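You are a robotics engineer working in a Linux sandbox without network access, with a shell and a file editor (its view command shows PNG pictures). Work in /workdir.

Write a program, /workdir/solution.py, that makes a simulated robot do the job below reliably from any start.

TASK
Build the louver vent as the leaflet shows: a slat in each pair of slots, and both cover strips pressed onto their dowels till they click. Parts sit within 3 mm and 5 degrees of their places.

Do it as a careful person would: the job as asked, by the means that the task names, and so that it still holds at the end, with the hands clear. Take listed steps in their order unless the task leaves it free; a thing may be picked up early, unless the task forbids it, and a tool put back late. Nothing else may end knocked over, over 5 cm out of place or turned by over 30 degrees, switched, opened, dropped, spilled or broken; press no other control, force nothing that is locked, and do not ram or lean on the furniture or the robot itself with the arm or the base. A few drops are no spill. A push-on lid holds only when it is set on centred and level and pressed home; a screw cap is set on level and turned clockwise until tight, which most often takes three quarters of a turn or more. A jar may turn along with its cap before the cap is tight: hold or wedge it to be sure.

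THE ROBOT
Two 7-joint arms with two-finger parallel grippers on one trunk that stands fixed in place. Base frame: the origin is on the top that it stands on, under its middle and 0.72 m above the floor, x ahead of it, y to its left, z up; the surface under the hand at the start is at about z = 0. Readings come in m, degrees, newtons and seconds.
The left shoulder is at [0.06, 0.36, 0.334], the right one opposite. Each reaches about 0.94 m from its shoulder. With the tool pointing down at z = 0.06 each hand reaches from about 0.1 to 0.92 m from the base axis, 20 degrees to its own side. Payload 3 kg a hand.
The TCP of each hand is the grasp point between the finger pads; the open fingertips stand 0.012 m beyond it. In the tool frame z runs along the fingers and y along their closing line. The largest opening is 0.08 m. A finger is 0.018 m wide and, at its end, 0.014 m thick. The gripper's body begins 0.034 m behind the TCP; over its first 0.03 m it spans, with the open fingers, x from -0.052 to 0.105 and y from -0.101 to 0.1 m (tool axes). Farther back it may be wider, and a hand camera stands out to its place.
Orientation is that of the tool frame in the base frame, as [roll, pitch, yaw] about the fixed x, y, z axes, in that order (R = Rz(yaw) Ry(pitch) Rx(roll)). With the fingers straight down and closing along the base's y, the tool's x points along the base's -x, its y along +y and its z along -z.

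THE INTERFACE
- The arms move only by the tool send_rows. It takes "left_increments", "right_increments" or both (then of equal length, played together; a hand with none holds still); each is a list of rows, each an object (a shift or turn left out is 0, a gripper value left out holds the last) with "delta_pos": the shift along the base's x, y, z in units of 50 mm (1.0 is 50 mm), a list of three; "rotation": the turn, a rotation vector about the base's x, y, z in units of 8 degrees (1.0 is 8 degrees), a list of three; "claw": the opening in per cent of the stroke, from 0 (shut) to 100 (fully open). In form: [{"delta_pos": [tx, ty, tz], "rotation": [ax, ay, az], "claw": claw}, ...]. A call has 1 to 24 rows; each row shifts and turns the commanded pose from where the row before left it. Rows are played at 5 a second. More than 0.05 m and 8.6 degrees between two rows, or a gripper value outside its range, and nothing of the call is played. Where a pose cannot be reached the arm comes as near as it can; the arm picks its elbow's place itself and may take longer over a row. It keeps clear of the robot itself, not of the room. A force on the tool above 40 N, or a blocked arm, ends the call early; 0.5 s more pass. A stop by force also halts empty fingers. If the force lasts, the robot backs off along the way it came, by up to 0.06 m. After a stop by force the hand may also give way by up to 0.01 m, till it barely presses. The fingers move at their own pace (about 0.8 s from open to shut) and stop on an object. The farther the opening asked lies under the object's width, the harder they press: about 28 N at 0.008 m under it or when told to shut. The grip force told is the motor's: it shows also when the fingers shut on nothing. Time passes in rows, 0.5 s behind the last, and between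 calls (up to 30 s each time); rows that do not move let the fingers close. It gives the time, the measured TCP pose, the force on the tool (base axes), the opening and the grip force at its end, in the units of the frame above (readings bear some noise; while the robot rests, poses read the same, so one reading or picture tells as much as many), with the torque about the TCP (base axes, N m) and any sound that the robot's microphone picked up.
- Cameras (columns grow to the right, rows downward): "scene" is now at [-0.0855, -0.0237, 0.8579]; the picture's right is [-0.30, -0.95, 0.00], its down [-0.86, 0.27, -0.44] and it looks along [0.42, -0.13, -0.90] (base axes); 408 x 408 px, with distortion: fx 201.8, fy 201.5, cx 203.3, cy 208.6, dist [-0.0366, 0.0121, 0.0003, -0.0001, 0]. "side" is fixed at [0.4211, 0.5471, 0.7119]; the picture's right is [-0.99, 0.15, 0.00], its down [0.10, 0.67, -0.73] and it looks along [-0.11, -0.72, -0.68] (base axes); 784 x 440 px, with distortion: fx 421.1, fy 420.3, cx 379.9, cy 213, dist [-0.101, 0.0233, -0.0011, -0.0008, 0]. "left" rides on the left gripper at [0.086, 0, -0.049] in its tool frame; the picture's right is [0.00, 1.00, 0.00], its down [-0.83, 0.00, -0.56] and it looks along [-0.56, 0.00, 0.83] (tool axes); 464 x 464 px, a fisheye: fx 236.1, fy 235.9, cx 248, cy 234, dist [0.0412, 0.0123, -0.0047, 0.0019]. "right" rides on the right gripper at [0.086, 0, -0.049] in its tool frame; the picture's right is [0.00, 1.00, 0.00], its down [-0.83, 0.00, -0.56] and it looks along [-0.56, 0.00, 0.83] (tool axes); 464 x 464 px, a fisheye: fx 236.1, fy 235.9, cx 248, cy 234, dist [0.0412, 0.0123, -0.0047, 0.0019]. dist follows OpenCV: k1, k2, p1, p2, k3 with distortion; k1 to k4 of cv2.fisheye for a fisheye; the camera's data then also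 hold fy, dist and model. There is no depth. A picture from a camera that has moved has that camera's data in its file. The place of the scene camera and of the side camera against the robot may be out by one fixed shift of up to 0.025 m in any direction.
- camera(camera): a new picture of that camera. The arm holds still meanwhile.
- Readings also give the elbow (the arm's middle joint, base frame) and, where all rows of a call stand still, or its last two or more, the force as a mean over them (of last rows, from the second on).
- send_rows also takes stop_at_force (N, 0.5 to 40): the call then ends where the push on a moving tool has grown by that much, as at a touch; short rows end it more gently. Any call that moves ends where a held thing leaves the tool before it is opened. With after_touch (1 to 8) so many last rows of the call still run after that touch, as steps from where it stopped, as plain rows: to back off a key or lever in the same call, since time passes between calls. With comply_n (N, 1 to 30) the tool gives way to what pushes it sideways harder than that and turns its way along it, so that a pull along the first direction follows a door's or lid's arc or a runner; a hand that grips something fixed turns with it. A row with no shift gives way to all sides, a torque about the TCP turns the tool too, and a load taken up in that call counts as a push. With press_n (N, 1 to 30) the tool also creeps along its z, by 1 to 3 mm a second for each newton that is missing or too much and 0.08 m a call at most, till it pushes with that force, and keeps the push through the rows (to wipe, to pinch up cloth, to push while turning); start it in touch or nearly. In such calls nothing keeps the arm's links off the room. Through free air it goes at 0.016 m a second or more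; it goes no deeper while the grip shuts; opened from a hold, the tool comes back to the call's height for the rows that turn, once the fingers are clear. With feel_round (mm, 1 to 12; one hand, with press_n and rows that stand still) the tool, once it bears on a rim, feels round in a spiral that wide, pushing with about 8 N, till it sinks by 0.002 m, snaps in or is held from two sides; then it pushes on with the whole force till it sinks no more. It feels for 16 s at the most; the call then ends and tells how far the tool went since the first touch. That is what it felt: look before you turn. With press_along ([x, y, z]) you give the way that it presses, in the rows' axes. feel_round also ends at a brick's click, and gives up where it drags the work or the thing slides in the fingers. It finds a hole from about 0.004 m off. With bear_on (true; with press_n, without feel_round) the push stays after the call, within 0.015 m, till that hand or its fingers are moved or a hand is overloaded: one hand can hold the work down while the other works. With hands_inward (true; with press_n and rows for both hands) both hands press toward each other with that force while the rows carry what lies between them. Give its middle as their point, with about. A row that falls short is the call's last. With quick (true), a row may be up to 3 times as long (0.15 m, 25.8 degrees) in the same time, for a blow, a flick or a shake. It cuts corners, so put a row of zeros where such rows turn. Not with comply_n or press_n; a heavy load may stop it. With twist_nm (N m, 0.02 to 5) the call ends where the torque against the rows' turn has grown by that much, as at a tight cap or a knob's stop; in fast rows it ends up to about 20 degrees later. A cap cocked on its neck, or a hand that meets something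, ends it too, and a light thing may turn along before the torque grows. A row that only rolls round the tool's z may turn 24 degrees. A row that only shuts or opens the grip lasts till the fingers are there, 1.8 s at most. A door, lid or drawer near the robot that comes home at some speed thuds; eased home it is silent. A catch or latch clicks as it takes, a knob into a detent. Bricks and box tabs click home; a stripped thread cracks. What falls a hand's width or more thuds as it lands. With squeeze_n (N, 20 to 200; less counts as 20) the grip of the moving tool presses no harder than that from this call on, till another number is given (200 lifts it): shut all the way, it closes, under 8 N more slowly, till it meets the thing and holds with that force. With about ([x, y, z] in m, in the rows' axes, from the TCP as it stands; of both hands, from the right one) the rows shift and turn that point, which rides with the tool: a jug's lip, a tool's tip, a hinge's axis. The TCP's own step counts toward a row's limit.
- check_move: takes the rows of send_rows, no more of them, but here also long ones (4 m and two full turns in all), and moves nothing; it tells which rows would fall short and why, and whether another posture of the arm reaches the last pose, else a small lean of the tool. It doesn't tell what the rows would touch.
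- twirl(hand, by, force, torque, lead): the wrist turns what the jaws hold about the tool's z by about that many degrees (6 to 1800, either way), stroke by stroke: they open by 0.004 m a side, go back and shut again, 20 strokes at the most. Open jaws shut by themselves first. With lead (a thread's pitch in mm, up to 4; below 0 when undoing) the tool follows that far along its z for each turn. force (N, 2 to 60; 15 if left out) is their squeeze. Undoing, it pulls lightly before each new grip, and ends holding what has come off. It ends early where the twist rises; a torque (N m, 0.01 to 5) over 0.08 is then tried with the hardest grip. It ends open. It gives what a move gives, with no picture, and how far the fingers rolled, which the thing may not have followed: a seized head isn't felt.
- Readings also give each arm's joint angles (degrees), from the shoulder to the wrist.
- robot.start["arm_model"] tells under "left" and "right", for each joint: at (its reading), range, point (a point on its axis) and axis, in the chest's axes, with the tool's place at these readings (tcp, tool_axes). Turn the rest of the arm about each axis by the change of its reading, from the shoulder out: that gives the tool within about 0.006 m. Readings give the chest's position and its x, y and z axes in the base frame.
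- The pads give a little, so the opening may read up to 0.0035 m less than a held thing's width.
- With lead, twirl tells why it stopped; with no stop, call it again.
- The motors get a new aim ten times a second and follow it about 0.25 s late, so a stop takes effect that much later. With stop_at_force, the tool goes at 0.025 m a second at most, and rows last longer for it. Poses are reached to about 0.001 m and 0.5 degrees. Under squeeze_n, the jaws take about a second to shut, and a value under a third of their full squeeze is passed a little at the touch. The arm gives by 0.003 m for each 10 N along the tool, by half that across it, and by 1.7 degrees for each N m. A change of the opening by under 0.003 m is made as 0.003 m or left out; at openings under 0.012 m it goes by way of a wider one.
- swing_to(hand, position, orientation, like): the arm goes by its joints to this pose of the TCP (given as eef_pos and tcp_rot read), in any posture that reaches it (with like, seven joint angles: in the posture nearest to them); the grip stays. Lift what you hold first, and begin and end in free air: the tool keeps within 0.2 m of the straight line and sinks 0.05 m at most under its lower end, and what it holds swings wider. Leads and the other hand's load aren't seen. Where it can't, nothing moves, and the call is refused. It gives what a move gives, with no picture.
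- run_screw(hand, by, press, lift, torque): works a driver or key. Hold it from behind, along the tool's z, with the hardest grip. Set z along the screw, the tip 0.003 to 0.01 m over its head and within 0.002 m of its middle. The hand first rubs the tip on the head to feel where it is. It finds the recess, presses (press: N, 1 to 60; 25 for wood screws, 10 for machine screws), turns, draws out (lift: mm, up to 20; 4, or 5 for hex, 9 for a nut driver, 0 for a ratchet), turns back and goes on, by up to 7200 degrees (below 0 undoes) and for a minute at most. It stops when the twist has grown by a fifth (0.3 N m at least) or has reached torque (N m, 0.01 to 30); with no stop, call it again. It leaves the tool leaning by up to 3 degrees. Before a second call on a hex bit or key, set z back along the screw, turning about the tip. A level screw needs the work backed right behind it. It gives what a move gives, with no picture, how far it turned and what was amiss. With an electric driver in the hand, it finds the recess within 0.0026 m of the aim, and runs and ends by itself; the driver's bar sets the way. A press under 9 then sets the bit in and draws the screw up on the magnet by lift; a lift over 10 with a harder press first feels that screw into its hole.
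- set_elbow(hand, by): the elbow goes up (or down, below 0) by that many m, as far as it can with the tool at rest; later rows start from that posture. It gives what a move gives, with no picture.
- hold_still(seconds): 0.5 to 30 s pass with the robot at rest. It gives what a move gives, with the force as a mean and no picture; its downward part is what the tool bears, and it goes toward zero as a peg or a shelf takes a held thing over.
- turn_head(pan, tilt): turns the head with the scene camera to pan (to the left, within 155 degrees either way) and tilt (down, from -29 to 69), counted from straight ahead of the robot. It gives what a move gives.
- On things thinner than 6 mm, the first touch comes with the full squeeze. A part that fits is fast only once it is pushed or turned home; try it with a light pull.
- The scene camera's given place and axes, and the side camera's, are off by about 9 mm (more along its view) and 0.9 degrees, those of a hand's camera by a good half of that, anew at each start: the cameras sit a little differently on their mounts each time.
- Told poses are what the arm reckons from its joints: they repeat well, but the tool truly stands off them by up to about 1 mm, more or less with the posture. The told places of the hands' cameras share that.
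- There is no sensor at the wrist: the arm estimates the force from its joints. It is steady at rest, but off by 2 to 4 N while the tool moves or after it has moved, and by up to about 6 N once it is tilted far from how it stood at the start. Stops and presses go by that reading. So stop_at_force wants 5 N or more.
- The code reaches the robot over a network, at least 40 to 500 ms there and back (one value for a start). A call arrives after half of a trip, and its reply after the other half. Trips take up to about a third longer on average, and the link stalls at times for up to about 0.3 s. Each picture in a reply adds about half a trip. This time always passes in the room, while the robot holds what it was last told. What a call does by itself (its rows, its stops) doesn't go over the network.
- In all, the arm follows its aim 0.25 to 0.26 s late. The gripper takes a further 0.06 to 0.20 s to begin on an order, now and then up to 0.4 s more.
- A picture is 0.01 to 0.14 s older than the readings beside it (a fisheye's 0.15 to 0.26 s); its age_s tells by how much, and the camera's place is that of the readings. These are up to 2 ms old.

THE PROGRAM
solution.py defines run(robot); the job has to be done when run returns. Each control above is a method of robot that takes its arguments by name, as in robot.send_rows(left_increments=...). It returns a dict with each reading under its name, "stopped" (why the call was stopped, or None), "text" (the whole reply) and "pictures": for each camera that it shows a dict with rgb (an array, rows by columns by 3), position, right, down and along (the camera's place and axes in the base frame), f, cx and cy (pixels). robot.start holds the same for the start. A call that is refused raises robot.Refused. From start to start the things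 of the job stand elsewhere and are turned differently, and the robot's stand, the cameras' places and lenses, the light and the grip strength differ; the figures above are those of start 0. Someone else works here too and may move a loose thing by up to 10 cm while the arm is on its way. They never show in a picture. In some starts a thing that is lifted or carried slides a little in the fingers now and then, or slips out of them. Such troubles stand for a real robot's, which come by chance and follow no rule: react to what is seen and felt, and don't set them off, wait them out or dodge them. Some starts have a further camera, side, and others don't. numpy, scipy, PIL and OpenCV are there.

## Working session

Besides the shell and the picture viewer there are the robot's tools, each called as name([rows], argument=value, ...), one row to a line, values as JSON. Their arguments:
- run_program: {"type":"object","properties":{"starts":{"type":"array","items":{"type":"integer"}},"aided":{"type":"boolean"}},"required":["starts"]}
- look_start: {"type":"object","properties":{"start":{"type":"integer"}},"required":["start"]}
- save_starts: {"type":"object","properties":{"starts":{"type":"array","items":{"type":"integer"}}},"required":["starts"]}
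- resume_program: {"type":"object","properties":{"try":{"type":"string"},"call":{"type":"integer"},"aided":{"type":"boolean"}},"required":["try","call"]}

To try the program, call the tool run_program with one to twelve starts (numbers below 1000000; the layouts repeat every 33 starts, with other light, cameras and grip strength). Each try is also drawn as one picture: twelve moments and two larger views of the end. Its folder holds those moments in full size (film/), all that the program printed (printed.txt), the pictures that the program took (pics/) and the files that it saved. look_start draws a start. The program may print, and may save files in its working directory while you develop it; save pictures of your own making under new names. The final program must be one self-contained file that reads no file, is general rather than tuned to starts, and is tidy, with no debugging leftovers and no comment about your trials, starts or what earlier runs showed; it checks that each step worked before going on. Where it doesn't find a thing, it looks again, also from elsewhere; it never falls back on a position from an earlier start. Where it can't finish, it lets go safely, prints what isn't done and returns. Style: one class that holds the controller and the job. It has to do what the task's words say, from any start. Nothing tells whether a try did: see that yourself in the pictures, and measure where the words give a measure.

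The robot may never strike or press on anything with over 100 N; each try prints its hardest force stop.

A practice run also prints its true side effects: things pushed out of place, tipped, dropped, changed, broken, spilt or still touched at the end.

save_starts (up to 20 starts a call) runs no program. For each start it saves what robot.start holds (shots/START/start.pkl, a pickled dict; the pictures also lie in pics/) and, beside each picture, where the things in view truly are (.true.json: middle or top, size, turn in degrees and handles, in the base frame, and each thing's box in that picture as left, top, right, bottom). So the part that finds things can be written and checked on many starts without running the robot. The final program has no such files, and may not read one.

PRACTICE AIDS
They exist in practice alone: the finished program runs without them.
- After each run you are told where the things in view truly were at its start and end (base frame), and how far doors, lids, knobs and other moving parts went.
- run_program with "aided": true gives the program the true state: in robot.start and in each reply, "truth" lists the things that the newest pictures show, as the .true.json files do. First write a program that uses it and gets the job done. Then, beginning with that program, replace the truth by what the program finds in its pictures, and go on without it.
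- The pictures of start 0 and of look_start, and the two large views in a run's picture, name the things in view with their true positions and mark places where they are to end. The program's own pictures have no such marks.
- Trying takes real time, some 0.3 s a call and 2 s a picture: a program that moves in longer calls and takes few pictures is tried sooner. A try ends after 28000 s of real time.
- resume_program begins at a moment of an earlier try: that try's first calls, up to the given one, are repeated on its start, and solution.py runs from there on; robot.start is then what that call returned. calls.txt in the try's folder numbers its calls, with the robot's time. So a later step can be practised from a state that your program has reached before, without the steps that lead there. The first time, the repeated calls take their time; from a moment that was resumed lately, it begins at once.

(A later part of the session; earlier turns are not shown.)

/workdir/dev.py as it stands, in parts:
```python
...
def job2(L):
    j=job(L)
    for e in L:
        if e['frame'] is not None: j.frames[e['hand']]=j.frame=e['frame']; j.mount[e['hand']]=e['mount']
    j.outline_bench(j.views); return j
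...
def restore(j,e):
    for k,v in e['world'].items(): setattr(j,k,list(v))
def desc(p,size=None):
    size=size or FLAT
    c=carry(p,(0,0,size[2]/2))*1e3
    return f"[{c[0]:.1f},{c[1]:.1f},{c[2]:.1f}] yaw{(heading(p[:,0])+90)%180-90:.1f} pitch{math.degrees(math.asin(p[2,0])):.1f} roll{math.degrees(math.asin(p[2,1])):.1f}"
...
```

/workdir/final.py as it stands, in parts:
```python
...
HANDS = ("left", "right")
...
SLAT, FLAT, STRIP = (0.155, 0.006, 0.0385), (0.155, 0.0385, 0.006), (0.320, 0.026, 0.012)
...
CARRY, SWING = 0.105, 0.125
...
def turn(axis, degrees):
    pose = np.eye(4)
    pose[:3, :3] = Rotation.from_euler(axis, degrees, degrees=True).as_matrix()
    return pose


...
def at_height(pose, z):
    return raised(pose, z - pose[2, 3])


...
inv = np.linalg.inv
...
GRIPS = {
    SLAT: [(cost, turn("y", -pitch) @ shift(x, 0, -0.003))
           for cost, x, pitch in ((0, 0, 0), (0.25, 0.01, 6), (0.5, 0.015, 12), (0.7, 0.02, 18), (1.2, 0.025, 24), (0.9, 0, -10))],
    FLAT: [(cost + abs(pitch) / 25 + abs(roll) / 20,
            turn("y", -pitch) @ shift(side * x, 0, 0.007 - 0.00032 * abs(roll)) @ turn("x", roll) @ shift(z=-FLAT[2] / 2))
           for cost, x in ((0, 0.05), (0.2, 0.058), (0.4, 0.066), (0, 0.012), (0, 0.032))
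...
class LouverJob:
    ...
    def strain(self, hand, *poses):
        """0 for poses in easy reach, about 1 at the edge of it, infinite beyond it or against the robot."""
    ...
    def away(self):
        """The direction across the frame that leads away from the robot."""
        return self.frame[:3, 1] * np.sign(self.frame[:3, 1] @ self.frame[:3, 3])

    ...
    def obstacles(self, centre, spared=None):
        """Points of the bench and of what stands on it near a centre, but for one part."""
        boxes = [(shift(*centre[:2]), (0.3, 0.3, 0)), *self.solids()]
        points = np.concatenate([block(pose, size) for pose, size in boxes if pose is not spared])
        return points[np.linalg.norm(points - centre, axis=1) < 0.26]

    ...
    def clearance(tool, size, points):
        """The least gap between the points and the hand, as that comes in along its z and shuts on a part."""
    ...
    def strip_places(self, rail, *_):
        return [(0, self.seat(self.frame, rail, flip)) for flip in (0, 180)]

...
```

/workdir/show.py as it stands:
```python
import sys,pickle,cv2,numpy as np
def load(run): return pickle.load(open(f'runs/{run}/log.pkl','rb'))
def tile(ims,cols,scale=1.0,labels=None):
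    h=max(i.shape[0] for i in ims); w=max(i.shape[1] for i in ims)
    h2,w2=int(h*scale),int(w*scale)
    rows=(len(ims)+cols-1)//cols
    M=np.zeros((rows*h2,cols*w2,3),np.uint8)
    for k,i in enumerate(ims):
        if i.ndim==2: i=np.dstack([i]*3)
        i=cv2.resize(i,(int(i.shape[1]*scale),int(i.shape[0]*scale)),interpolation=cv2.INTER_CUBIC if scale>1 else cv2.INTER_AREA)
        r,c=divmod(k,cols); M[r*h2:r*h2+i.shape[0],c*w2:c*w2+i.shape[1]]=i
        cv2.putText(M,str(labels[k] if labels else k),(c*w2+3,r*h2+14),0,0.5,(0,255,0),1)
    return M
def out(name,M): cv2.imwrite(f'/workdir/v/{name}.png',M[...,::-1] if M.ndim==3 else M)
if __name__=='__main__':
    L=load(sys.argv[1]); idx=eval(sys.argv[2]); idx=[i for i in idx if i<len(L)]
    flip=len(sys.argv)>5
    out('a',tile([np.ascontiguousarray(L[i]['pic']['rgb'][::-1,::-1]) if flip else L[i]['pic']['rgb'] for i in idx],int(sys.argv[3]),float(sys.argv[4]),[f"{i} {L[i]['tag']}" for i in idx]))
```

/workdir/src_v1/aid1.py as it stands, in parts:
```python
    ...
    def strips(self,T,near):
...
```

run_program(starts=[9,10,30,28], aided=true)

```text
start 9: the program ran to its end; ended at 124 s after 94 calls; force stops 2, the hardest at 40 N; side effects: none; picture: runs/023_start9/film.png
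truly, at the start (base frame, m): louver slat middle [0.335, 0.276, 0.031], turned -103.0 degrees; louver slat middle [0.327, 0.237, 0.031], turned -103.0 degrees; louver slat middle [0.318, 0.198, 0.031], turned -103.0 degrees; louver slat middle [0.309, 0.159, 0.031], turned -103.0 degrees; louver slat middle [0.344, -0.431, 0.031], turned -75.0 degrees; louver slat middle [0.354, -0.47, 0.031], turned -75.0 degrees; louver slat middle [0.364, -0.508, 0.031], turned -75.0 degrees; louver slat middle [0.374, -0.547, 0.031], turned -75.0 degrees; louver slat middle [0.384, -0.586, 0.031], turned -75.0 degrees; cover strip middle [0.113, -0.142, 0.006], turned 96.0 degrees; cover strip middle [0.265, -0.199, 0.006], turned -95.0 degrees; leaflet middle [0.714, -0.11, 0.133], turned -92.0 degrees; slat stand middle [0.364, -0.508, 0.012], turned 15.0 degrees; louver frame middle [0.445, -0.13, 0.023], turned -90.0 degrees
truly, at the end (base frame, m): louver slat middle [0.335, 0.276, 0.031], turned -103.0 degrees; louver slat middle [0.327, 0.237, 0.031], turned -103.0 degrees; louver slat middle [0.318, 0.198, 0.031], turned -103.0 degrees; louver slat middle [0.309, 0.159, 0.031], turned -103.0 degrees; louver slat middle [0.344, -0.431, 0.031], turned -75.0 degrees; louver slat middle [0.354, -0.47, 0.031], turned -75.0 degrees; louver slat middle [0.364, -0.508, 0.031], turned -75.0 degrees; louver slat middle [0.374, -0.547, 0.031], turned -75.0 degrees; louver slat middle [0.384, -0.586, 0.031], turned -75.0 degrees; cover strip middle [0.363, -0.13, 0.042], turned 90.0 degrees; cover strip middle [0.529, -0.13, 0.042], turned -90.0 degrees
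empty [] covers 2 forced 0 76s HIT move<lift_off<press_strip; 119s HIT move<lift_off<press_strip

start 10: the program ran to its end; ended at 142 s after 101 calls; force stops 0; side effects: none; picture: runs/023_start10/film.png
truly, at the start (base frame, m): louver slat middle [0.446, 0.251, 0.031], turned -74.0 degrees; louver slat middle [0.456, 0.213, 0.031], turned -74.0 degrees; louver slat middle [0.467, 0.174, 0.031], turned -74.0 degrees; louver slat middle [0.478, 0.136, 0.031], turned -74.0 degrees; louver slat middle [0.505, -0.435, 0.031], turned -115.0 degrees; louver slat middle [0.489, -0.471, 0.031], turned -115.0 degrees; louver slat middle [0.472, -0.508, 0.031], turned -115.0 degrees; louver slat middle [0.455, -0.544, 0.031], turned -115.0 degrees; louver slat middle [0.438, -0.58, 0.031], turned -115.0 degrees; cover strip middle [0.112, -0.136, 0.006], turned -77.0 degrees; cover strip middle [0.223, -0.091, 0.006], turned -86.0 degrees; leaflet middle [0.651, -0.129, 0.133], turned -94.0 degrees; louver frame middle [0.395, -0.13, 0.023], turned -90.0 degrees; slat stand middle [0.462, 0.194, 0.012], turned 16.0 degrees; slat stand middle [0.472, -0.508, 0.012], turned -25.0 degrees
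truly, at the end (base frame, m): louver slat middle [0.446, 0.251, 0.031], turned -74.0 degrees; louver slat middle [0.456, 0.213, 0.031], turned -74.0 degrees; louver slat middle [0.467, 0.174, 0.031], turned -74.0 degrees; louver slat middle [0.478, 0.136, 0.031], turned -74.0 degrees; louver slat middle [0.505, -0.435, 0.031], turned -115.0 degrees; louver slat middle [0.489, -0.471, 0.031], turned -115.0 degrees; louver slat middle [0.472, -0.508, 0.031], turned -115.0 degrees; louver slat middle [0.455, -0.544, 0.031], turned -115.0 degrees; louver slat middle [0.438, -0.58, 0.031], turned -115.0 degrees; cover strip middle [0.312, -0.13, 0.042], turned -90.0 degrees; cover strip middle [0.478, -0.131, 0.042], turned -90.0 degrees
empty [] covers 2 forced 0 51s locate_strip x

start 30: the program ran to its end; ended at 134 s after 93 calls; force stops 1, the hardest at 40 N; side effects: none; picture: runs/023_start30/film.png
truly, at the start (base frame, m): louver slat middle [0.449, 0.374, 0.031], turned -73.0 degrees; louver slat middle [0.461, 0.336, 0.031], turned -73.0 degrees; louver slat middle [0.472, 0.297, 0.031], turned -73.0 degrees; louver slat middle [0.484, 0.259, 0.031], turned -73.0 degrees; louver slat middle [0.514, -0.312, 0.031], turned -55.0 degrees; louver slat middle [0.537, -0.345, 0.031], turned -55.0 degrees; louver slat middle [0.56, -0.378, 0.031], turned -55.0 degrees; louver slat middle [0.583, -0.41, 0.031], turned -55.0 degrees; louver slat middle [0.607, -0.443, 0.031], turned -55.0 degrees; cover strip middle [0.119, -0.099, 0.006], turned -99.0 degrees; cover strip middle [0.242, -0.021, 0.006], turned 94.0 degrees; leaflet middle [0.686, 0.035, 0.133], turned -89.0 degrees; slat stand middle [0.56, -0.378, 0.012],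 turned 35.0 degrees; slat stand middle [0.466, 0.317, 0.012], turned 17.0 degrees; spring clamp middle [0.751, 0.436, 0.012], turned -98.0 degrees; louver frame middle [0.445, -0.03, 0.023], turned -90.0 degrees
truly, at the end (base frame, m): louver slat middle [0.449, 0.374, 0.031], turned -73.0 degrees; louver slat middle [0.461, 0.336, 0.031], turned -73.0 degrees; louver slat middle [0.472, 0.297, 0.031], turned -73.0 degrees; louver slat middle [0.484, 0.259, 0.031], turned -73.0 degrees; louver slat middle [0.514, -0.312, 0.031], turned -55.0 degrees; louver slat middle [0.537, -0.345, 0.031], turned -55.0 degrees; louver slat middle [0.56, -0.378, 0.031], turned -55.0 degrees; louver slat middle [0.583, -0.41, 0.031], turned -55.0 degrees; louver slat middle [0.607, -0.443, 0.031], turned -55.0 degrees; cover strip middle [0.362, -0.03, 0.042], turned 90.0 degrees; cover strip middle [0.528, -0.03, 0.042], turned 90.0 degrees
empty [] covers 2 forced 0 128s HIT move<lift_off<press_strip

start 28: the program ran to its end; ended at 466 s after 263 calls; force stops 0; side effects: none; picture: runs/023_start28/film.png
truly, at the start (base frame, m): louver slat middle [0.099, 0.158, 0.031], turned -46.0 degrees; louver slat middle [0.127, 0.129, 0.031], turned -46.0 degrees; louver slat middle [0.155, 0.1, 0.031], turned -46.0 degrees; louver slat middle [0.182, 0.071, 0.031], turned -46.0 degrees; louver slat middle [0.571, -0.313, 0.031], turned -18.0 degrees; louver slat middle [0.609, -0.326, 0.031], turned -18.0 degrees; louver slat middle [0.647, -0.338, 0.031], turned -18.0 degrees; louver slat middle [0.685, -0.35, 0.031], turned -18.0 degrees; louver slat middle [0.723, -0.363, 0.031], turned -18.0 degrees; cover strip middle [0.123, -0.194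, 0.006], turned 166.0 degrees; cover strip middle [0.314, -0.194, 0.006], turned -47.0 degrees; leaflet middle [0.618, 0.09, 0.133], turned -44.0 degrees; louver frame middle [0.407, -0.06, 0.023], turned -45.0 degrees; slat stand middle [0.647, -0.338, 0.012], turned 72.0 degrees
truly, at the end (base frame, m): louver slat middle [0.099, 0.158, 0.031], turned -46.0 degrees; louver slat middle [0.127, 0.129, 0.031], turned -46.0 degrees; louver slat middle [0.155, 0.1, 0.031], turned -46.0 degrees; louver slat middle [0.182, 0.071, 0.031], turned -46.0 degrees; louver slat middle [0.571, -0.313, 0.031], turned -18.0 degrees; louver slat middle [0.609, -0.326, 0.031], turned -18.0 degrees; louver slat middle [0.647, -0.338, 0.031], turned -18.0 degrees; louver slat middle [0.685, -0.35, 0.031], turned -18.0 degrees; louver slat middle [0.723, -0.363, 0.031], turned -18.0 degrees; cover strip middle [0.123, -0.194, 0.006], turned 166.0 degrees; cover strip middle [0.465, -0.002, 0.042], turned -45.0 degrees
Not finished, a cover strip would not go on: 0 slats and 1 cover strips are not in place.
empty [] covers 1 forced 0 109s drag; 118s travel x; 149s drag; 161s travel x; 191s drag; 204s travel x; 233s drag; 247s travel x
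```

```bash
cd /workdir && cat dev.py brief.py ev.py | head -100; python3 ev.py 023_start9 @60-80 | cut -c1-330
```

```text
import importlib.util,sys,glob,time,os
from show import *
np.set_printoptions(suppress=True,linewidth=200,precision=2)
src=''.join(open(f'/workdir/src/{n}.py').read() for n in ('10_head','30_arm','40_vision','50_job'))
exec(compile(src,'sol','exec'))
def job(L):
    j=LouverJob(SimpleNamespace(start=L[0]['start']))
    j.mount={h:j.read_mount(h) for h in HANDS}; j.arm={h:j.read_arm(h) for h in HANDS}
    j.views=[j.develop(e['hand'],e['pic'],e['tool'],e['opening']) for e in L[:2]]
    return j
def V(j,e): return j.develop(e['hand'],e['pic'],e['tool'],e['opening'])
RUNS=['010_start0']+[f'012_start{s}' for s in (28,7,16,1,3,4,5)]
def truth(e,name): return [t for t in e['truth'] if t['name']==name]
def g8(x,lo=0,hi=1): return np.clip((x-lo)/(hi-lo)*255,0,255).astype(np.uint8)
light=lambda v:v.light
brown=lambda v:v.brown
def six(T): return np.r_[T[:3,3]*1e3,Rotation.from_matrix(T[:3,:3]).as_rotvec(degrees=True)]
def calib(j,L,verbose=False,n=4):
    f=j.search(j.views,(0.35,0,0.025),0.5,0.005,range(0,180,4),j.frame_score,0.1,(0.3,0.2))[0][1]
    E=j.frame_edges(); j.frames={}
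    t=[t for t in L[0]['start']['truth'] if t['name']=='louver frame'][0]; j.true=shift(*t['centre'][:2])@turn('z',t['yaw'])
    for h in HANDS:
        vs=[V(j,e) for e in L if e['tag']=='cal' and e['hand']==h][:n]
        c=at_height(j.search(vs[:1],f[:3,3],0.04,0.002,heading(f[:,0])+np.arange(-5,6),j.frame_score,0.1,(0.3,0.2))[0][1],0)
        r=[j.fit(vs[:1],E,light,c@turn('z',a)@shift(z=z),(.004,.004,.005,.7,.7,1.0)) for a in (0,180) for z in (-.009,0,.009)]
        b=max(r,key=lambda x:x.met)
        flat=shift(*b.pose[:2,3])@turn('z',heading(b.pose[:,0]))
        m0=j.mount[h]; j.mount[h]=inv(vs[0].tool)@shift(z=-b.pose[2,3])@j.camera(vs[0])
        r2=j.fit(vs,E,light,flat,(.003,.003,.0001,.03,.03,.3),(.003,.5))
        j.mount[h]=j.mount[h]@r2.mount; m=inv(m0)@j.mount[h]
        r3=j.fit(vs,E,light,r2.pose,(.001,.001,.0001,.02,.02,.1),(.001,.2))
        j.mount[h]=j.mount[h]@r3.mount; j.frames[h]=r3.pose
        if verbose: print(' ',h[0],np.round([x.met for x in r+[r2,r3]],2),six(inv(j.true)@r3.pose),six(m@r3.mount),np.abs(six(r3.mount)).max().round(2))
def draw(j,v,items,scale=2,box=None):
    im=cv2.resize((v.rgb*(0.6+0.4*v.clear[...,None])).astype(np.uint8),None,fx=scale,fy=scale,interpolation=cv2.INTER_CUBIC)
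    for (E,p),c in zip(items,[(0,255,0),(0,255,255),(255,0,255)]):
        for u,w in (j.project(v,carry(p,E[:,0]))+0.5)*scale-0.5:
            if 0<=u<im.shape[1] and 0<=w<im.shape[0]: cv2.circle(im,(int(round(u)),int(round(w))),1,c,-1)
    return im if box is None else np.ascontiguousarray(im[box[1]*scale:box[3]*scale,box[0]*scale:box[2]*scale])
def job2(L):
    j=job(L)
    for e in L:
        if e['frame'] is not None: j.frames[e['hand']]=j.frame=e['frame']; j.mount[e['hand']]=e['mount']
    j.outline_bench(j.views); return j
def near(p,T):
    if not T: return 999
    return min(np.linalg.norm(np.array(t['centre'][:2])-p[:2,3]) for t in T)*1e3
def held_truth(e,name):
    T=[t for t in e['truth'] if t['name']==name]
    return min(T,key=lambda t:np.linalg.norm(np.array(t['centre'])-e['tool'][:3,3])) if T else None
def restore(j,e):
    for k,v in e['world'].items(): setattr(j,k,list(v))
def desc(p,size=None):
    size=size or FLAT
    c=carry(p,(0,0,size[2]/2))*1e3
    return f"[{c[0]:.1f},{c[1]:.1f},{c[2]:.1f}] yaw{(heading(p[:,0])+90)%180-90:.1f} pitch{math.degrees(math.asin(p[2,0])):.1f} roll{math.degrees(math.asin(p[2,1])):.1f}"
def tdesc(e,p,name):
    T=[t for t in e['truth'] if t['name']==name]
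    t=min(T,key=lambda t:np.linalg.norm(np.array(t['centre'])-p)); return f"{np.round(np.array(t['centre'])*1e3).astype(int).tolist()} yaw{t['yaw']} tilt{t['tilt']} z{np.round(np.array(t['foot_top_z'])*1e3).astype(int).tolist()}"
import sys,re
# one line per step of a run
L=open(f'/workdir/runs/{sys.argv[1]}/events.txt').read().split('\n'); t0,t1=(map(float,sys.argv[2:4]) if len(sys.argv)>3 else (0,1e9))
out=[];last=None;t=0
for l in L:
    m=re.match(r'(\d+\.\d) (\S+) (\S+)',l)
    if m: t=float(m.group(1))
    if not t0<=t<=t1: continue
    if l.startswith('!!'): out.append('['+l[3:50]+']'); last=None
    elif m and not m.group(2).startswith('look'):
        names=[n for n in m.group(2).split('<') if n in ('take','drag','hand_over','lay_down','insert_slat','slat_is_home','set_strip','press_strip','look_round','fetch','survey')]
        if names and (names[0],m.group(3))!=last: last=(names[0],m.group(3)); out.append(f"{t:.0f}:{names[0]}-{m.group(3)}")
print(' '.join(out))
import sys,re
run=sys.argv[1]; pat=sys.argv[2] if len(sys.argv)>2 else r'!!|stopped'; b=int(sys.argv[3]) if len(sys.argv)>3 else 2; a=int(sys.argv[4]) if len(sys.argv)>4 else 0
L=open(f'/workdir/runs/{run}/events.txt').read().split('\n')
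if pat[0]=='@':
    t0,t1=map(float,pat[1:].split('-')); keep=set(); t=0
    for i,l in enumerate(L):
        m=re.match(r'(\d+\.\d)',l)
        if m: t=float(m.group(1))
        if t0<=t<=t1: keep.add(i)
else: keep={k for i,l in enumerate(L) if re.search(pat,l) for k in range(i-b,i+a+1)}
last=-1
for i in sorted(keep):
    if 0<=i<len(L):
        l=L[i]
        if re.match(r'[\d.]+ look<',l): continue
        l=l.replace('; the commanded pose is now the measured one','').replace('swing<swing','swing').replace(', ',',').replace('.0,',',').replace('.0]',']')
        l=re.sub(r'\s+',' ',l)
        print(('\n' if i>last+2 and last>=0 else '')+l[:230]); last=i
61.0 move<settle<set_strip l [527.2,-80.4,64.4] [180,0.2,89.7] F=[-0.8,0.5,-2.1] o=0.0252 q=[45,38,-2,106,2,36,-48] 
62.2 move<settle<set_strip l [527.4,-80.4,64.5] [180,0.2,89.7] F=[-1.8,1.6,-2] o=0.0252 q=[45,38,-2,106,2,36,-48] 
63.4 move<settle<set_strip l [527.4,-81.4,64.8] [-179.5,0.1,90.2] F=[-1.6,1,-3.2] o=0.0252 q=[45,38,-2,105,2,37,-48] 
64.5 move<settle<set_strip l [527.5,-80.4,64.5] [-180,0.2,89.7] F=[-3,1.7,-0.7] o=0.0252 q=[45,38,-2,106,2,36,-48] 
66.3 move<set_strip<build_strips l [527.9,-80.6,50.3] [-180,0.2,89.8] F=[0.7,0.4,0.6] o=0.0252 q=[45,40,-2,105,2,35,-48] 
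67.8 grip<set_strip<build_strips l [528,-80.5,48.2] [-180,0.2,89.8] F=[0.4,0.8,-1.4] o=0.0342 q=[45,40,-2,105,2,35,-48] 
69.1 move<lift_off<set_strip l [527.7,-80.4,73.1] [-180,0.2,89.8] F=[-2,0.9,-2.3] o=0.0342 q=[45,37,-1,106,2,37,-48] 
70.3 grip<press_strip<build_strips l [527.8,-80.4,73.1] [-180,0.2,89.8] F=[-2,1,-2.2] o=0.0 q=[45,37,-1,106,2,37,-48] 
71.7 move<press_strip<build_strips l [527.8,-130.6,62.8] [-179.9,0.1,89.6] F=[-0.4,0.7,0.3] o=0.0 q=[48,43,-2,96,2,41,-46] 
75.5 bear<press_strip<build_strips l [527.9,-130.8,60.3] [180,0.1,89.7] F=[-8.3,10.5,26.9] o=0.0 q=[48,44,-2,96,2,40,-45] ['heard: snap']
76.4 move<lift_off<press_strip l [528,-131.1,60.4] [-179.9,-0.1,89.6] F=[0.9,0.3,-0.6] o=0.01 q=[48,44,-2,96,2,41,-45] ['stopped in row 2 (left hand): the force on the tool passed its limit at 40 N (the readings are from after the
!! HIT move<lift_off<press_strip
77.7 move<lift_off<press_strip l [527.9,-130.6,84.6] [-179.9,0,89.7] F=[0,0.6,-0.6] o=0.0 q=[48,41,-2,96,2,43,-45] 
78.9 grip<fetch<fetch_strip l [527.9,-130.7,84.6] [-179.9,0,89.6] F=[0.1,0.6,-0.4] o=0.034 q=[48,41,-2,96,2,43,-45] 
```

```bash
cd /workdir && python3 ev.py 023_start28 @75-150 | cut -c1-250
```

```text
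76.2 grip<take<fetch l [347.6,-231.6,13.3] [-180,-0.1,-47.4] F=[-2.4,4,0.2] o=0.0252 q=[64,46,0,100,0,34,-163] 
77.5 move<take<fetch l [347.8,-231.1,33.1] [-180,-0.1,-47.4] F=[-1.2,3.7,-0.3] o=0.0252 q=[64,44,1,100,-1,36,-163] 
79.2 move<withdraw<bring l [347.1,-231.5,104.5] [-180,-0.1,-47.4] F=[-1.3,3.7,-0.5] o=0.0252 q=[64,36,0,102,0,42,-163] 
81.5 move<sweep<<genexpr> l [463.6,-74.4,104.9] [-180,-0.1,-45] F=[-2,2.6,0.3] o=0.0252 q=[49,27,-2,118,2,35,-179] 
82.9 move<bring<set_strip l [464,-74.2,71.4] [-180,-0.1,-45] F=[-1.2,2.4,-1.3] o=0.0252 q=[50,31,-3,117,3,32,-180] 
84.0 look#11 present left
 fit n=144 met=0.69 [-0. 0.3 0.2] [ 0. -0.2 0. ]
 fit n=144 met=0.69 [0. 0. 0.] [ 0. 0. -0.]
 fit n=144 met=0.69 [-0. 0.3 0.2] [ 0. -0.2 0. ]
88.4 move<set_strip<build_strips l [501.7,-37.7,72] [-180,-0.1,-45.5] F=[-1.7,2.9,-0.3] o=0.0252 q=[45,31,-3,117,3,32,-185] 
89.9 move<settle<set_strip l [501.2,-37.1,64.2] [-180,-0.1,-45.5] F=[-0.7,2.5,-1.3] o=0.0252 q=[44,32,-2,117,2,31,-185] 
91.4 move<settle<set_strip l [500.7,-37.4,64.7] [179.5,-0.4,-45] F=[-1.3,4.9,-3] o=0.0252 q=[44,32,-2,117,3,30,-185] 
92.9 move<settle<set_strip l [501,-36.9,65.5] [180,-0.2,-45.5] F=[-0.5,2.2,-0.9] o=0.0252 q=[44,32,-2,117,2,31,-185] 
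94.4 move<settle<set_strip l [500.8,-37.4,65] [179.5,-0.2,-45.1] F=[-1.4,3.5,0.1] o=0.0252 q=[44,32,-2,117,3,31,-185] 
96.5 move<set_strip<build_strips l [501.3,-36.9,50.6] [179.9,-0.2,-45.1] F=[-0.5,3.6,3.5] o=0.0252 q=[45,34,-3,117,4,29,-186] 
98.3 grip<set_strip<build_strips l [501.2,-36.8,50] [179.8,-0.2,-45.2] F=[-1.6,2.2,-1.9] o=0.0342 q=[45,34,-3,117,4,29,-186] 
100.0 move<lift_off<set_strip l [501.1,-36.8,74] [179.8,-0.2,-45.1] F=[-1.2,1.5,-2.4] o=0.0342 q=[45,31,-3,118,3,32,-185] 
101.5 grip<press_strip<build_strips l [501.2,-36.8,73.9] [179.8,-0.2,-45.2] F=[-1.3,1.6,-2.5] o=0.0 q=[45,31,-3,118,3,32,-185] 
103.2 move<press_strip<build_strips l [465.2,-1.6,62.4] [179.6,0,-45.1] F=[-2.1,2.5,-0.1] o=0.0 q=[44,26,-2,128,3,26,-186] 
107.3 bear<press_strip<build_strips l [466.5,-3,60.6] [179.8,-0.2,-45] F=[-8.1,9.2,28.5] o=0.0 q=[44,27,-2,128,2,25,-185] ['heard: snap']
109.0 move<lift_off<press_strip l [465.1,-2,72.4] [179.5,-0.2,-45.5] F=[-2.1,2.8,0.1] o=0.0 q=[43,25,-1,128,2,26,-185] 
!! drag
110.1 grip<drag<fetch_strip l [465.1,-2.1,72.4] [179.5,-0.2,-45.5] F=[-2.2,2.7,0.1] o=0.0 q=[43,25,-1,128,2,27,-185] 
112.0 move<withdraw<travel l [406.6,-60.7,125.5] [179.6,-0.1,-45.4] F=[-2.6,3.1,-0.7] o=0.0 q=[48,18,2,129,-1,33,-175] 
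116.7 swing<travel<drag l [136.5,-181.8,124.9] [-179.9,-0.1,76] F=[-0.6,4.6,-0.7] o=0.0 q=[80,19,2,128,-1,34,-22] 
117.8 move<travel<drag l [125.8,-192.6,124.8] [180,-0.2,75.9] F=[-1.2,1.6,-0.7] o=0.0 q=[81,20,2,126,-1,34,-20] ['left hand out of reach,approached as far as the arm can: row 1 (row 1: the arm would meet the other arm; short by 0.
!! travel x
119.1 move<withdraw<look_round l [139.8,-178.1,124.9] [-179.9,0,75.9] F=[-1.2,3.9,-1.9] o=0.0 q=[80,18,2,129,-1,33,-22] 
121.0 grip<look_round<find_stray l [139.8,-178.3,124.9] [180,-0.1,75.9] F=[-0.9,3.8,-2.2] o=0.0801 q=[80,18,2,129,-1,33,-22] 
122.3 move<withdraw<travel l [156.3,-162.3,125.6] [-179.9,0,75.9] F=[-2.7,2.6,-1] o=0.0801 q=[78,16,2,131,-1,32,-24] 
126.0 swing<travel<look_round l [207.2,-79.2,219.8] [180,-20.3,-135] F=[-0.7,1.9,0.7] o=0.0801 q=[71,-7,-3,147,32,36,88] 
127.5 move<travel<look_round l [176.6,-109,219.8] [179.9,-20,-135.1] F=[-1.1,4,1.4] o=0.0801 q=[73,-4,0,144,32,34,92] 
128.6 look#12 look_round left
130.8 move<withdraw<travel l [207,-79.3,220.2] [-180,-20.1,-135.1] F=[-2.6,1.9,0.7] o=0.0801 q=[71,-7,-3,147,32,36,88] 
132.6 swing<travel<look_round l [202.8,72,160.4] [-179.9,-20.2,-135.1] F=[-0.8,1.9,1.3] o=0.0801 q=[61,-20,0,170,41,30,69] 
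134.7 move<travel<look_round l [99.2,-31.2,159.9] [179.9,-20,-135.1] F=[-1.5,2.5,0.9] o=0.0801 q=[73,-9,13,161,51,22,84] 
135.7 look#13 look_round left
138.6 move<withdraw<travel l [202.5,72.1,159.7] [179.9,-20.1,-135.1] F=[-2.6,3.3,0.7] o=0.0801 q=[59,-20,1,170,42,31,69] 
140.5 swing<travel<look_round l [144.3,-142.4,160.1] [179.9,-19.7,-135.1] F=[-0.5,4.3,0.7] o=0.0801 q=[72,8,7,140,38,26,91] 
142.0 move<travel<look_round l [113.3,-172.3,159.9] [180,-19.9,-135.1] F=[0.2,2.8,2.1] o=0.0801 q=[81,11,3,136,38,25,95] 
143.1 look#14 look_round left
145.2 move<withdraw<travel l [144,-142.3,159.7] [180,-20,-135.1] F=[-2.2,2.1,2.2] o=0.0801 q=[78,8,2,140,40,26,90] 
147.5 swing<travel<look_round l [253.6,-187.1,159.8] [-180,-19.9,-135.1] F=[-2.8,2.2,1.3] o=0.0801 q=[67,18,1,125,33,34,86] 
149.3 look#15 look_round left
!! stray#15
!! drag
```

View /workdir/runs/023_start28/film.png

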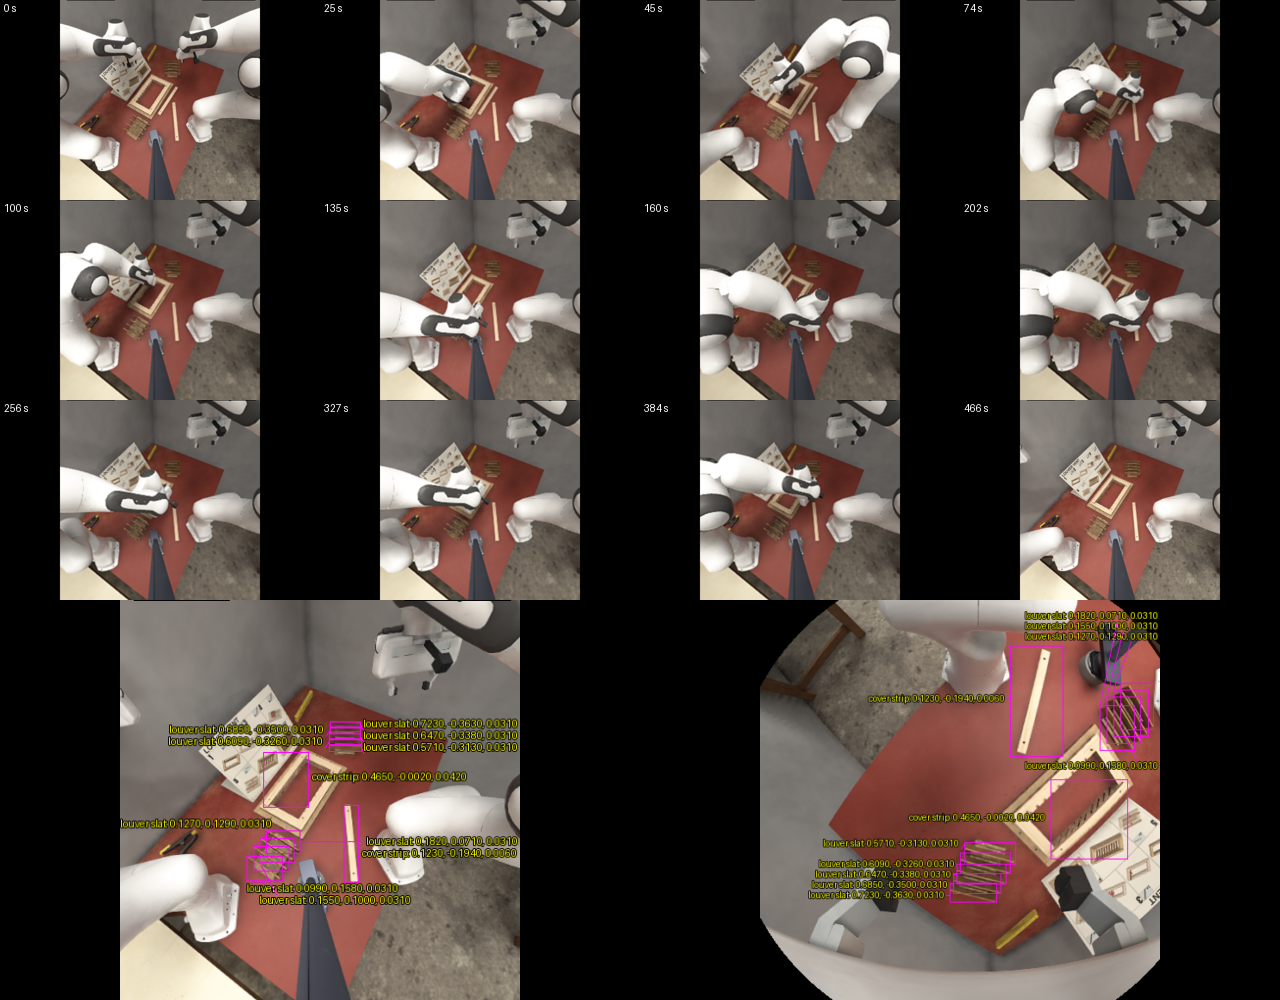

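```bash
cd /workdir && grep -n "def press" -A22 src_v1/*.py | cut -c1-200; for r in 018_start13 018_start23; do grep -h "press" runs/$r/events.txt | cut -c1-330; done; grep -h "lift_off<press\|bear<press" runs/023_*/events.txt | cut -c1-600
```

```text
src_v1/50_job.py:346:    def press_strip(self, hand, seat):
src_v1/50_job.py-347-        """Presses a strip down with shut fingertips until it clicks."""
src_v1/50_job.py-348-        self.grip(hand, 0)
src_v1/50_job.py-349-        self.heard = ""
src_v1/50_job.py-350-        for along in (0, 0.1, -0.1):
src_v1/50_job.py-351-            touch = seat @ shift(along, 0, -FINGERTIP)
src_v1/50_job.py-352-            self.move(hand, raised(touch, 0.012), raised(touch, 0.004), step=0.02)
src_v1/50_job.py-353-            self.send(hand, [{}] * 10, press_n=30)
src_v1/50_job.py-354-            self.aim[hand] = self.tool(hand)
src_v1/50_job.py-355-            self.move(hand, raised(touch, 0.012), step=0.01)
src_v1/50_job.py-356-            if "snap" in self.heard or "click" in self.heard:
src_v1/50_job.py-357-                return True
src_v1/50_job.py-358-        return False
src_v1/50_job.py-359-
src_v1/50_job.py-360-    def build_strips(self):
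src_v1/50_job.py-361-        far = np.sign(self.frame[:3, 1] @ self.frame[:3, 3])
src_v1/50_job.py-362-        for rail in (far, -far):
src_v1/50_job.py-363-            for _ in range(6):
src_v1/50_job.py-364-                plan = self.fetch_strip(rail)
src_v1/50_job.py-365-                seat = self.set_strip(plan, rail) if plan else None
src_v1/50_job.py-366-                if seat is not None and self.press_strip(plan.hand, seat):
src_v1/50_job.py-367-                    self.covers.append(seat)
src_v1/50_job.py-368-                    break
406.0 grip<press_strip<build_strips r [528.0, -78.9, 74.7] [179.9, 0.0, -90.0] F=[0.8, 0.5, -1.2] o=0.0 q=[35, 25, -3, 128, 3, 28, -61] 
407.5 move<press_strip<build_strips r [528.2, -28.6, 63.4] [179.9, -0.1, -90.0] F=[0.1, -0.2, 0.9] o=0.0 q=[39, 30, -4, 121, 4, 29, -58] 
410.1 press_strip<build_strips<run r [528.7, -28.1, 60.4] [-180.0, 0.0, -90.0] F=[-8.7, -5.5, 28.4] o=0.0 q=[39, 30, -4, 121, 4, 28, -58] ['heard: snap']
411.2 move<press_strip<build_strips r [528.4, -28.9, 60.2] [179.8, 0.2, -90.5] F=[1.3, 2.5, 5.6] o=0.0 q=[39, 30, -4, 121, 4, 29, -57] 
715.0 grip<press_strip<build_strips l [360.8, 39.3, 81.0] [-180.0, 10.6, 89.5] F=[-1.2, 0.6, -0.3] o=0.0 q=[62, 13, -10, 150, 45, 13, -82] 
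716.7 move<press_strip<build_strips l [360.5, -29.3, 65.1] [-179.7, 0.1, 89.9] F=[-0.2, -0.7, 1.7] o=0.0 q=[76, 22, -21, 138, 21, 23, -53] 
719.3 press_strip<build_strips<run l [360.5, -29.9, 61.7] [-180.0, 0.2, 89.9] F=[-6.7, 7.6, 29.4] o=0.0 q=[76, 23, -20, 137, 21, 22, -53] 
720.4 move<press_strip<build_strips l [360.2, -29.9, 62.5] [-179.9, 0.1, 89.9] F=[-0.5, -0.4, 0.7] o=0.0 q=[76, 23, -20, 138, 21, 22, -53] ['heard: snap']
396.9 grip<press_strip<build_strips r [527.9, -29.8, 73.9] [179.9, -0.4, -90.1] F=[-0.7, -0.8, -0.3] o=0.0 q=[40, 28, -5, 122, 4, 30, -57] 
398.3 move<press_strip<build_strips r [527.9, 19.1, 63.7] [179.8, -0.1, -90.2] F=[0.2, -1.8, 0.7] o=0.0 q=[43, 33, -4, 115, 4, 32, -54] 
400.9 press_strip<build_strips<run r [529.3, 20.0, 60.2] [-180.0, 0.0, -90.2] F=[-8.4, -6.8, 28.8] o=0.0 q=[43, 34, -4, 115, 4, 32, -53] ['heard: snap']
401.8 move<press_strip<build_strips r [528.9, 19.7, 60.3] [-180.0, 0.0, -90.2] F=[0.2, -0.9, 2.2] o=0.0 q=[43, 34, -4, 115, 4, 32, -53] ['stopped in row 2 (right hand): the force on the tool passed its limit at 40 N (the readings are from after the stop); the commanded pose is now the measured one']
!! HIT move<press_strip<build_strips
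432.6 grip<press_strip<build_strips r [362.4, -64.9, 78.3] [180.0, -20.1, -90.2] F=[0.8, -1.6, 0.3] o=0.0 q=[53, 15, -6, 141, -18, 41, -26] 
434.4 move<press_strip<build_strips r [362.1, 20.5, 64.8] [180.0, -0.2, -90.2] F=[0.8, -2.1, 1.1] o=0.0 q=[48, 20, 3, 139, -4, 21, -35] 
437.0 press_strip<build_strips<run r [363.0, 21.3, 60.3] [-179.9, 0.0, -90.2] F=[-5.5, -8.0, 27.2] o=0.0 q=[47, 21, 4, 139, -4, 20, -36] ['heard: snap']
438.0 move<press_strip<build_strips r [361.7, 19.2, 60.8] [-180.0, -0.2, -90.3] F=[1.2, -0.9, 0.9] o=0.0 q=[47, 21, 4, 139, -4, 20, -35] 
93.1 bear<press_strip<build_strips l [478.4, -130.5, 60.9] [180.0, 0.0, 89.4] F=[-10.0, 11.9, 30.5] o=0.0 q=[48, 39, 2, 105, -2, 36, -40] ['heard: snap']
94.5 move<lift_off<press_strip l [479.0, -129.9, 72.2] [180.0, -0.2, 89.5] F=[-0.1, -2.0, -0.4] o=0.0 q=[48, 38, 2, 105, -2, 38, -40] 
136.7 bear<press_strip<build_strips l [313.5, -130.2, 60.8] [-179.8, 0.1, 89.6] F=[-7.2, 9.8, 28.3] o=0.0 q=[44, 29, 18, 125, -18, 28, -15] ['heard: snap']
138.2 move<lift_off<press_strip l [313.7, -130.6, 73.7] [-179.8, 0.1, 89.7] F=[-0.6, 0.2, 0.4] o=0.0 q=[43, 28, 18, 126, -17, 29, -16] 
107.3 bear<press_strip<build_strips l [466.5, -3.0, 60.6] [179.8, -0.2, -45.0] F=[-8.1, 9.2, 28.5] o=0.0 q=[44, 27, -2, 128, 2, 25, -185] ['heard: snap']
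109.0 move<lift_off<press_strip l [465.1, -2.0, 72.4] [179.5, -0.2, -45.5] F=[-2.1, 2.8, 0.1] o=0.0 q=[43, 25, -1, 128, 2, 26, -185] 
77.0 bear<press_strip<build_strips r [528.6, -30.5, 61.4] [-180.0, 0.0, -90.1] F=[-13.2, -5.2, 29.1] o=0.0 q=[34, 30, 1, 122, -1, 28, -54] 
78.4 move<lift_off<press_strip r [527.8, -30.9, 74.6] [-180.0, -0.1, -90.0] F=[-2.0, 2.4, 0.3] o=0.0 q=[34, 28, 1, 122, -1, 30, -54] ['heard: snap']
126.8 bear<press_strip<build_strips l [361.9, -30.2, 60.5] [179.9, 0.0, 90.3] F=[-8.4, 9.1, 29.1] o=0.0 q=[84, 25, -27, 136, 29, 24, -58] ['heard: snap']
127.7 move<lift_off<press_strip l [362.3, -31.0, 60.5] [179.9, 0.0, 90.3] F=[-0.6, -1.5, 1.2] o=0.0099 q=[83, 25, -27, 136, 28, 24, -58] ['stopped in row 2 (left hand): the force on the tool passed its limit at 40 N (the readings are from after the stop); the commanded pose is now the measured one']
!! HIT move<lift_off<press_strip
129.1 move<lift_off<press_strip l [362.0, -30.7, 85.3] [179.9, 0.0, 90.3] F=[-2.7, -3.3, -1.0] o=0.0 q=[86, 21, -30, 138, 24, 26, -55] 
75.5 bear<press_strip<build_strips l [527.9, -130.8, 60.3] [180.0, 0.1, 89.7] F=[-8.3, 10.5, 26.9] o=0.0 q=[48, 44, -2, 96, 2, 40, -45] ['heard: snap']
76.4 move<lift_off<press_strip l [528.0, -131.1, 60.4] [-179.9, -0.1, 89.6] F=[0.9, 0.3, -0.6] o=0.01 q=[48, 44, -2, 96, 2, 41, -45] ['stopped in row 2 (left hand): the force on the tool passed its limit at 40 N (the readings are from after the stop); the commanded pose is now the measured one']
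!! HIT move<lift_off<press_strip
77.7 move<lift_off<press_strip l [527.9, -130.6, 84.6] [-179.9, 0.0, 89.7] F=[0.0, 0.6, -0.6] o=0.0 q=[48, 41, -2, 96, 2, 43, -45] 
118.1 bear<press_strip<build_strips l [362.2, -130.1, 60.1] [-179.9, 0.1, 89.5] F=[-8.4, 9.4, 27.6] o=0.0 q=[46, 31, 12, 121, -12, 29, -24] ['heard: snap']
119.0 move<lift_off<press_strip l [362.4, -130.6, 60.2] [-180.0, 0.0, 89.5] F=[0.3, -0.3, -0.7] o=0.0 q=[46, 31, 12, 120, -13, 29, -24] ['stopped in row 2 (left hand): the force on the tool passed its limit at 40 N (the readings are from after the stop); the commanded pose is now the measured one']
!! HIT move<lift_off<press_strip
120.4 move<lift_off<press_strip l [362.0, -130.2, 84.5] [-180.0, 0.1, 89.5] F=[-1.3, -0.9, -2.1] o=0.0 q=[45, 28, 13, 121, -12, 32, -24] 
```

```bash
cd /workdir && cat show.py | head -30; cat > t5.py <<'E'
from dev import *
L=pickle.load(open('runs/023_start28/log.pkl','rb')); j=job2(L); e=L[11]; restore(j,e)
print([desc(s,STRIP) for s in j.strips], j.away(), [a.shoulder for a in j.arm.values()])
part=j.strips[0]; pts=j.obstacles(part[:3,3],part)
far=round(j.away()@j.frame[:3,1])
for (rank,grip),flip in itertools.product(GRIPS[STRIP],(0,180)):
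    grasp=part@turn('z',flip)@inv(grip)
    print(round(rank,2),flip,np.round(grasp[:3,3],3),round(j.clearance(grasp,STRIP,pts),4),[(h[0],round(j.strain(h,grasp),2),round(j.strain(h,at_height(grasp,SWING)),2),[round(j.strain(h,p@inv(grip)),2) for _,p in j.strip_places(-far)]) for h in HANDS])
E
python3 t5.py
```

```text
import sys,pickle,cv2,numpy as np
def load(run): return pickle.load(open(f'runs/{run}/log.pkl','rb'))
def tile(ims,cols,scale=1.0,labels=None):
    h=max(i.shape[0] for i in ims); w=max(i.shape[1] for i in ims)
    h2,w2=int(h*scale),int(w*scale)
    rows=(len(ims)+cols-1)//cols
    M=np.zeros((rows*h2,cols*w2,3),np.uint8)
    for k,i in enumerate(ims):
        if i.ndim==2: i=np.dstack([i]*3)
        i=cv2.resize(i,(int(i.shape[1]*scale),int(i.shape[0]*scale)),interpolation=cv2.INTER_CUBIC if scale>1 else cv2.INTER_AREA)
        r,c=divmod(k,cols); M[r*h2:r*h2+i.shape[0],c*w2:c*w2+i.shape[1]]=i
        cv2.putText(M,str(labels[k] if labels else k),(c*w2+3,r*h2+14),0,0.5,(0,255,0),1)
    return M
def out(name,M): cv2.imwrite(f'/workdir/v/{name}.png',M[...,::-1] if M.ndim==3 else M)
if __name__=='__main__':
    L=load(sys.argv[1]); idx=eval(sys.argv[2]); idx=[i for i in idx if i<len(L)]
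    flip=len(sys.argv)>5
    out('a',tile([np.ascontiguousarray(L[i]['pic']['rgb'][::-1,::-1]) if flip else L[i]['pic']['rgb'] for i in idx],int(sys.argv[3]),float(sys.argv[4]),[f"{i} {L[i]['tag']}" for i in idx]))
['[123.6,-195.1,6.0] yaw-14.0 pitch0.0 roll0.0'] [0.71 0.7  0.  ] [array([0.06, 0.36, 0.33]), array([ 0.06, -0.36,  0.33])]
0.62 0 [ 0.16 -0.2   0.01] 0.0058 [('l', inf, inf, [0.0, 0.0]), ('r', inf, inf, [0.0, np.float64(0.04)])]
0.62 180 [ 0.09 -0.19  0.01] 0.0058 [('l', inf, inf, [0.0, 0.0]), ('r', inf, inf, [0.0, np.float64(0.04)])]
1.02 0 [ 0.16 -0.2   0.02] 0.0057 [('l', inf, inf, [0.0, np.float64(0.53)]), ('r', inf, inf, [0.0, 0.0])]
1.02 180 [ 0.09 -0.19  0.02] 0.0057 [('l', inf, inf, [0.0, np.float64(0.53)]), ('r', inf, inf, [0.0, 0.0])]
0.0 0 [ 0.17 -0.21  0.01] 0.0065 [('l', inf, inf, [0.0, 0.0]), ('r', inf, inf, [np.float64(0.3), np.float64(0.26)])]
0.0 180 [ 0.07 -0.18  0.01] 0.0065 [('l', inf, inf, [0.0, 0.0]), ('r', inf, inf, [np.float64(0.3), np.float64(0.26)])]
0.4 0 [ 0.17 -0.21  0.01] 0.0058 [('l', inf, inf, [0.0, 0.0]), ('r', inf, inf, [0.0, np.float64(0.06)])]
0.4 180 [ 0.07 -0.18  0.01] 0.0058 [('l', inf, inf, [0.0, 0.0]), ('r', inf, inf, [0.0, np.float64(0.06)])]
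0.8 0 [ 0.17 -0.21  0.02] 0.0058 [('l', inf, inf, [0.0, np.float64(0.49)]), ('r', inf, inf, [0.0, 0.0])]
0.8 180 [ 0.07 -0.18  0.02] 0.0058 [('l', inf, inf, [0.0, np.float64(0.49)]), ('r', inf, inf, [0.0, 0.0])]
0.4 0 [ 0.17 -0.21  0.01] 0.0058 [('l', inf, inf, [np.float64(0.36), 0.0]), ('r', inf, inf, [inf, 0.0])]
0.4 180 [ 0.07 -0.18  0.01] 0.0058 [('l', inf, inf, [np.float64(0.36), 0.0]), ('r', inf, inf, [inf, 0.0])]
0.3 0 [ 0.19 -0.21  0.01] 0.0065 [('l', inf, inf, [0.0, 0.0]), ('r', inf, inf, [np.float64(0.4), np.float64(0.23)])]
0.3 180 [ 0.06 -0.18  0.01] 0.0065 [('l', inf, inf, [0.0, 0.0]), ('r', inf, inf, [np.float64(0.4), np.float64(0.23)])]
0.7 0 [ 0.19 -0.21  0.01] 0.0059 [('l', inf, inf, [0.0, 0.0]), ('r', inf, inf, [np.float64(0.02), np.float64(0.07)])]
0.7 180 [ 0.06 -0.18  0.01] 0.0059 [('l', inf, inf, [0.0, 0.0]), ('r', inf, inf, [np.float64(0.02), np.float64(0.07)])]
1.1 0 [ 0.19 -0.21  0.02] 0.0059 [('l', inf, inf, [0.0, np.float64(0.43)]), ('r', inf, inf, [0.0, 0.0])]
1.1 180 [ 0.06 -0.18  0.02] 0.0059 [('l', inf, inf, [0.0, np.float64(0.43)]), ('r', inf, inf, [0.0, 0.0])]
0.7 0 [ 0.19 -0.21  0.01] 0.0058 [('l', inf, inf, [np.float64(0.44), 0.0]), ('r', inf, inf, [inf, 0.0])]
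0.7 180 [ 0.06 -0.18  0.01] 0.0058 [('l', inf, inf, [np.float64(0.44), 0.0]), ('r', inf, inf, [inf, 0.0])]
0.53 0 [ 0.21 -0.22  0.01] 0.0065 [('l', inf, inf, [0.0, 0.0]), ('r', inf, inf, [np.float64(0.48), np.float64(0.21)])]
0.53 180 [ 0.04 -0.17  0.01] 0.0065 [('l', inf, inf, [0.0, 0.0]), ('r', inf, inf, [np.float64(0.48), np.float64(0.21)])]
0.93 0 [ 0.21 -0.22  0.01] 0.0059 [('l', inf, inf, [0.0, 0.0]), ('r', inf, inf, [np.float64(0.03), np.float64(0.08)])]
0.93 180 [ 0.04 -0.17  0.01] 0.0059 [('l', inf, inf, [0.0, 0.0]), ('r', inf, inf, [np.float64(0.03), np.float64(0.08)])]
1.33 0 [ 0.21 -0.22  0.02] 0.0058 [('l', inf, inf, [0.0, np.float64(0.38)]), ('r', inf, inf, [0.0, 0.0])]
1.33 180 [ 0.04 -0.17  0.02] 0.0058 [('l', inf, inf, [0.0, np.float64(0.38)]), ('r', inf, inf, [0.0, 0.0])]
0.93 0 [ 0.21 -0.22  0.01] 0.0057 [('l', inf, inf, [np.float64(0.49), 0.0]), ('r', inf, inf, [inf, 0.0])]
0.93 180 [ 0.04 -0.17  0.01] 0.0057 [('l', inf, inf, [np.float64(0.49), 0.0]), ('r', inf, inf, [inf, 0.0])]
```

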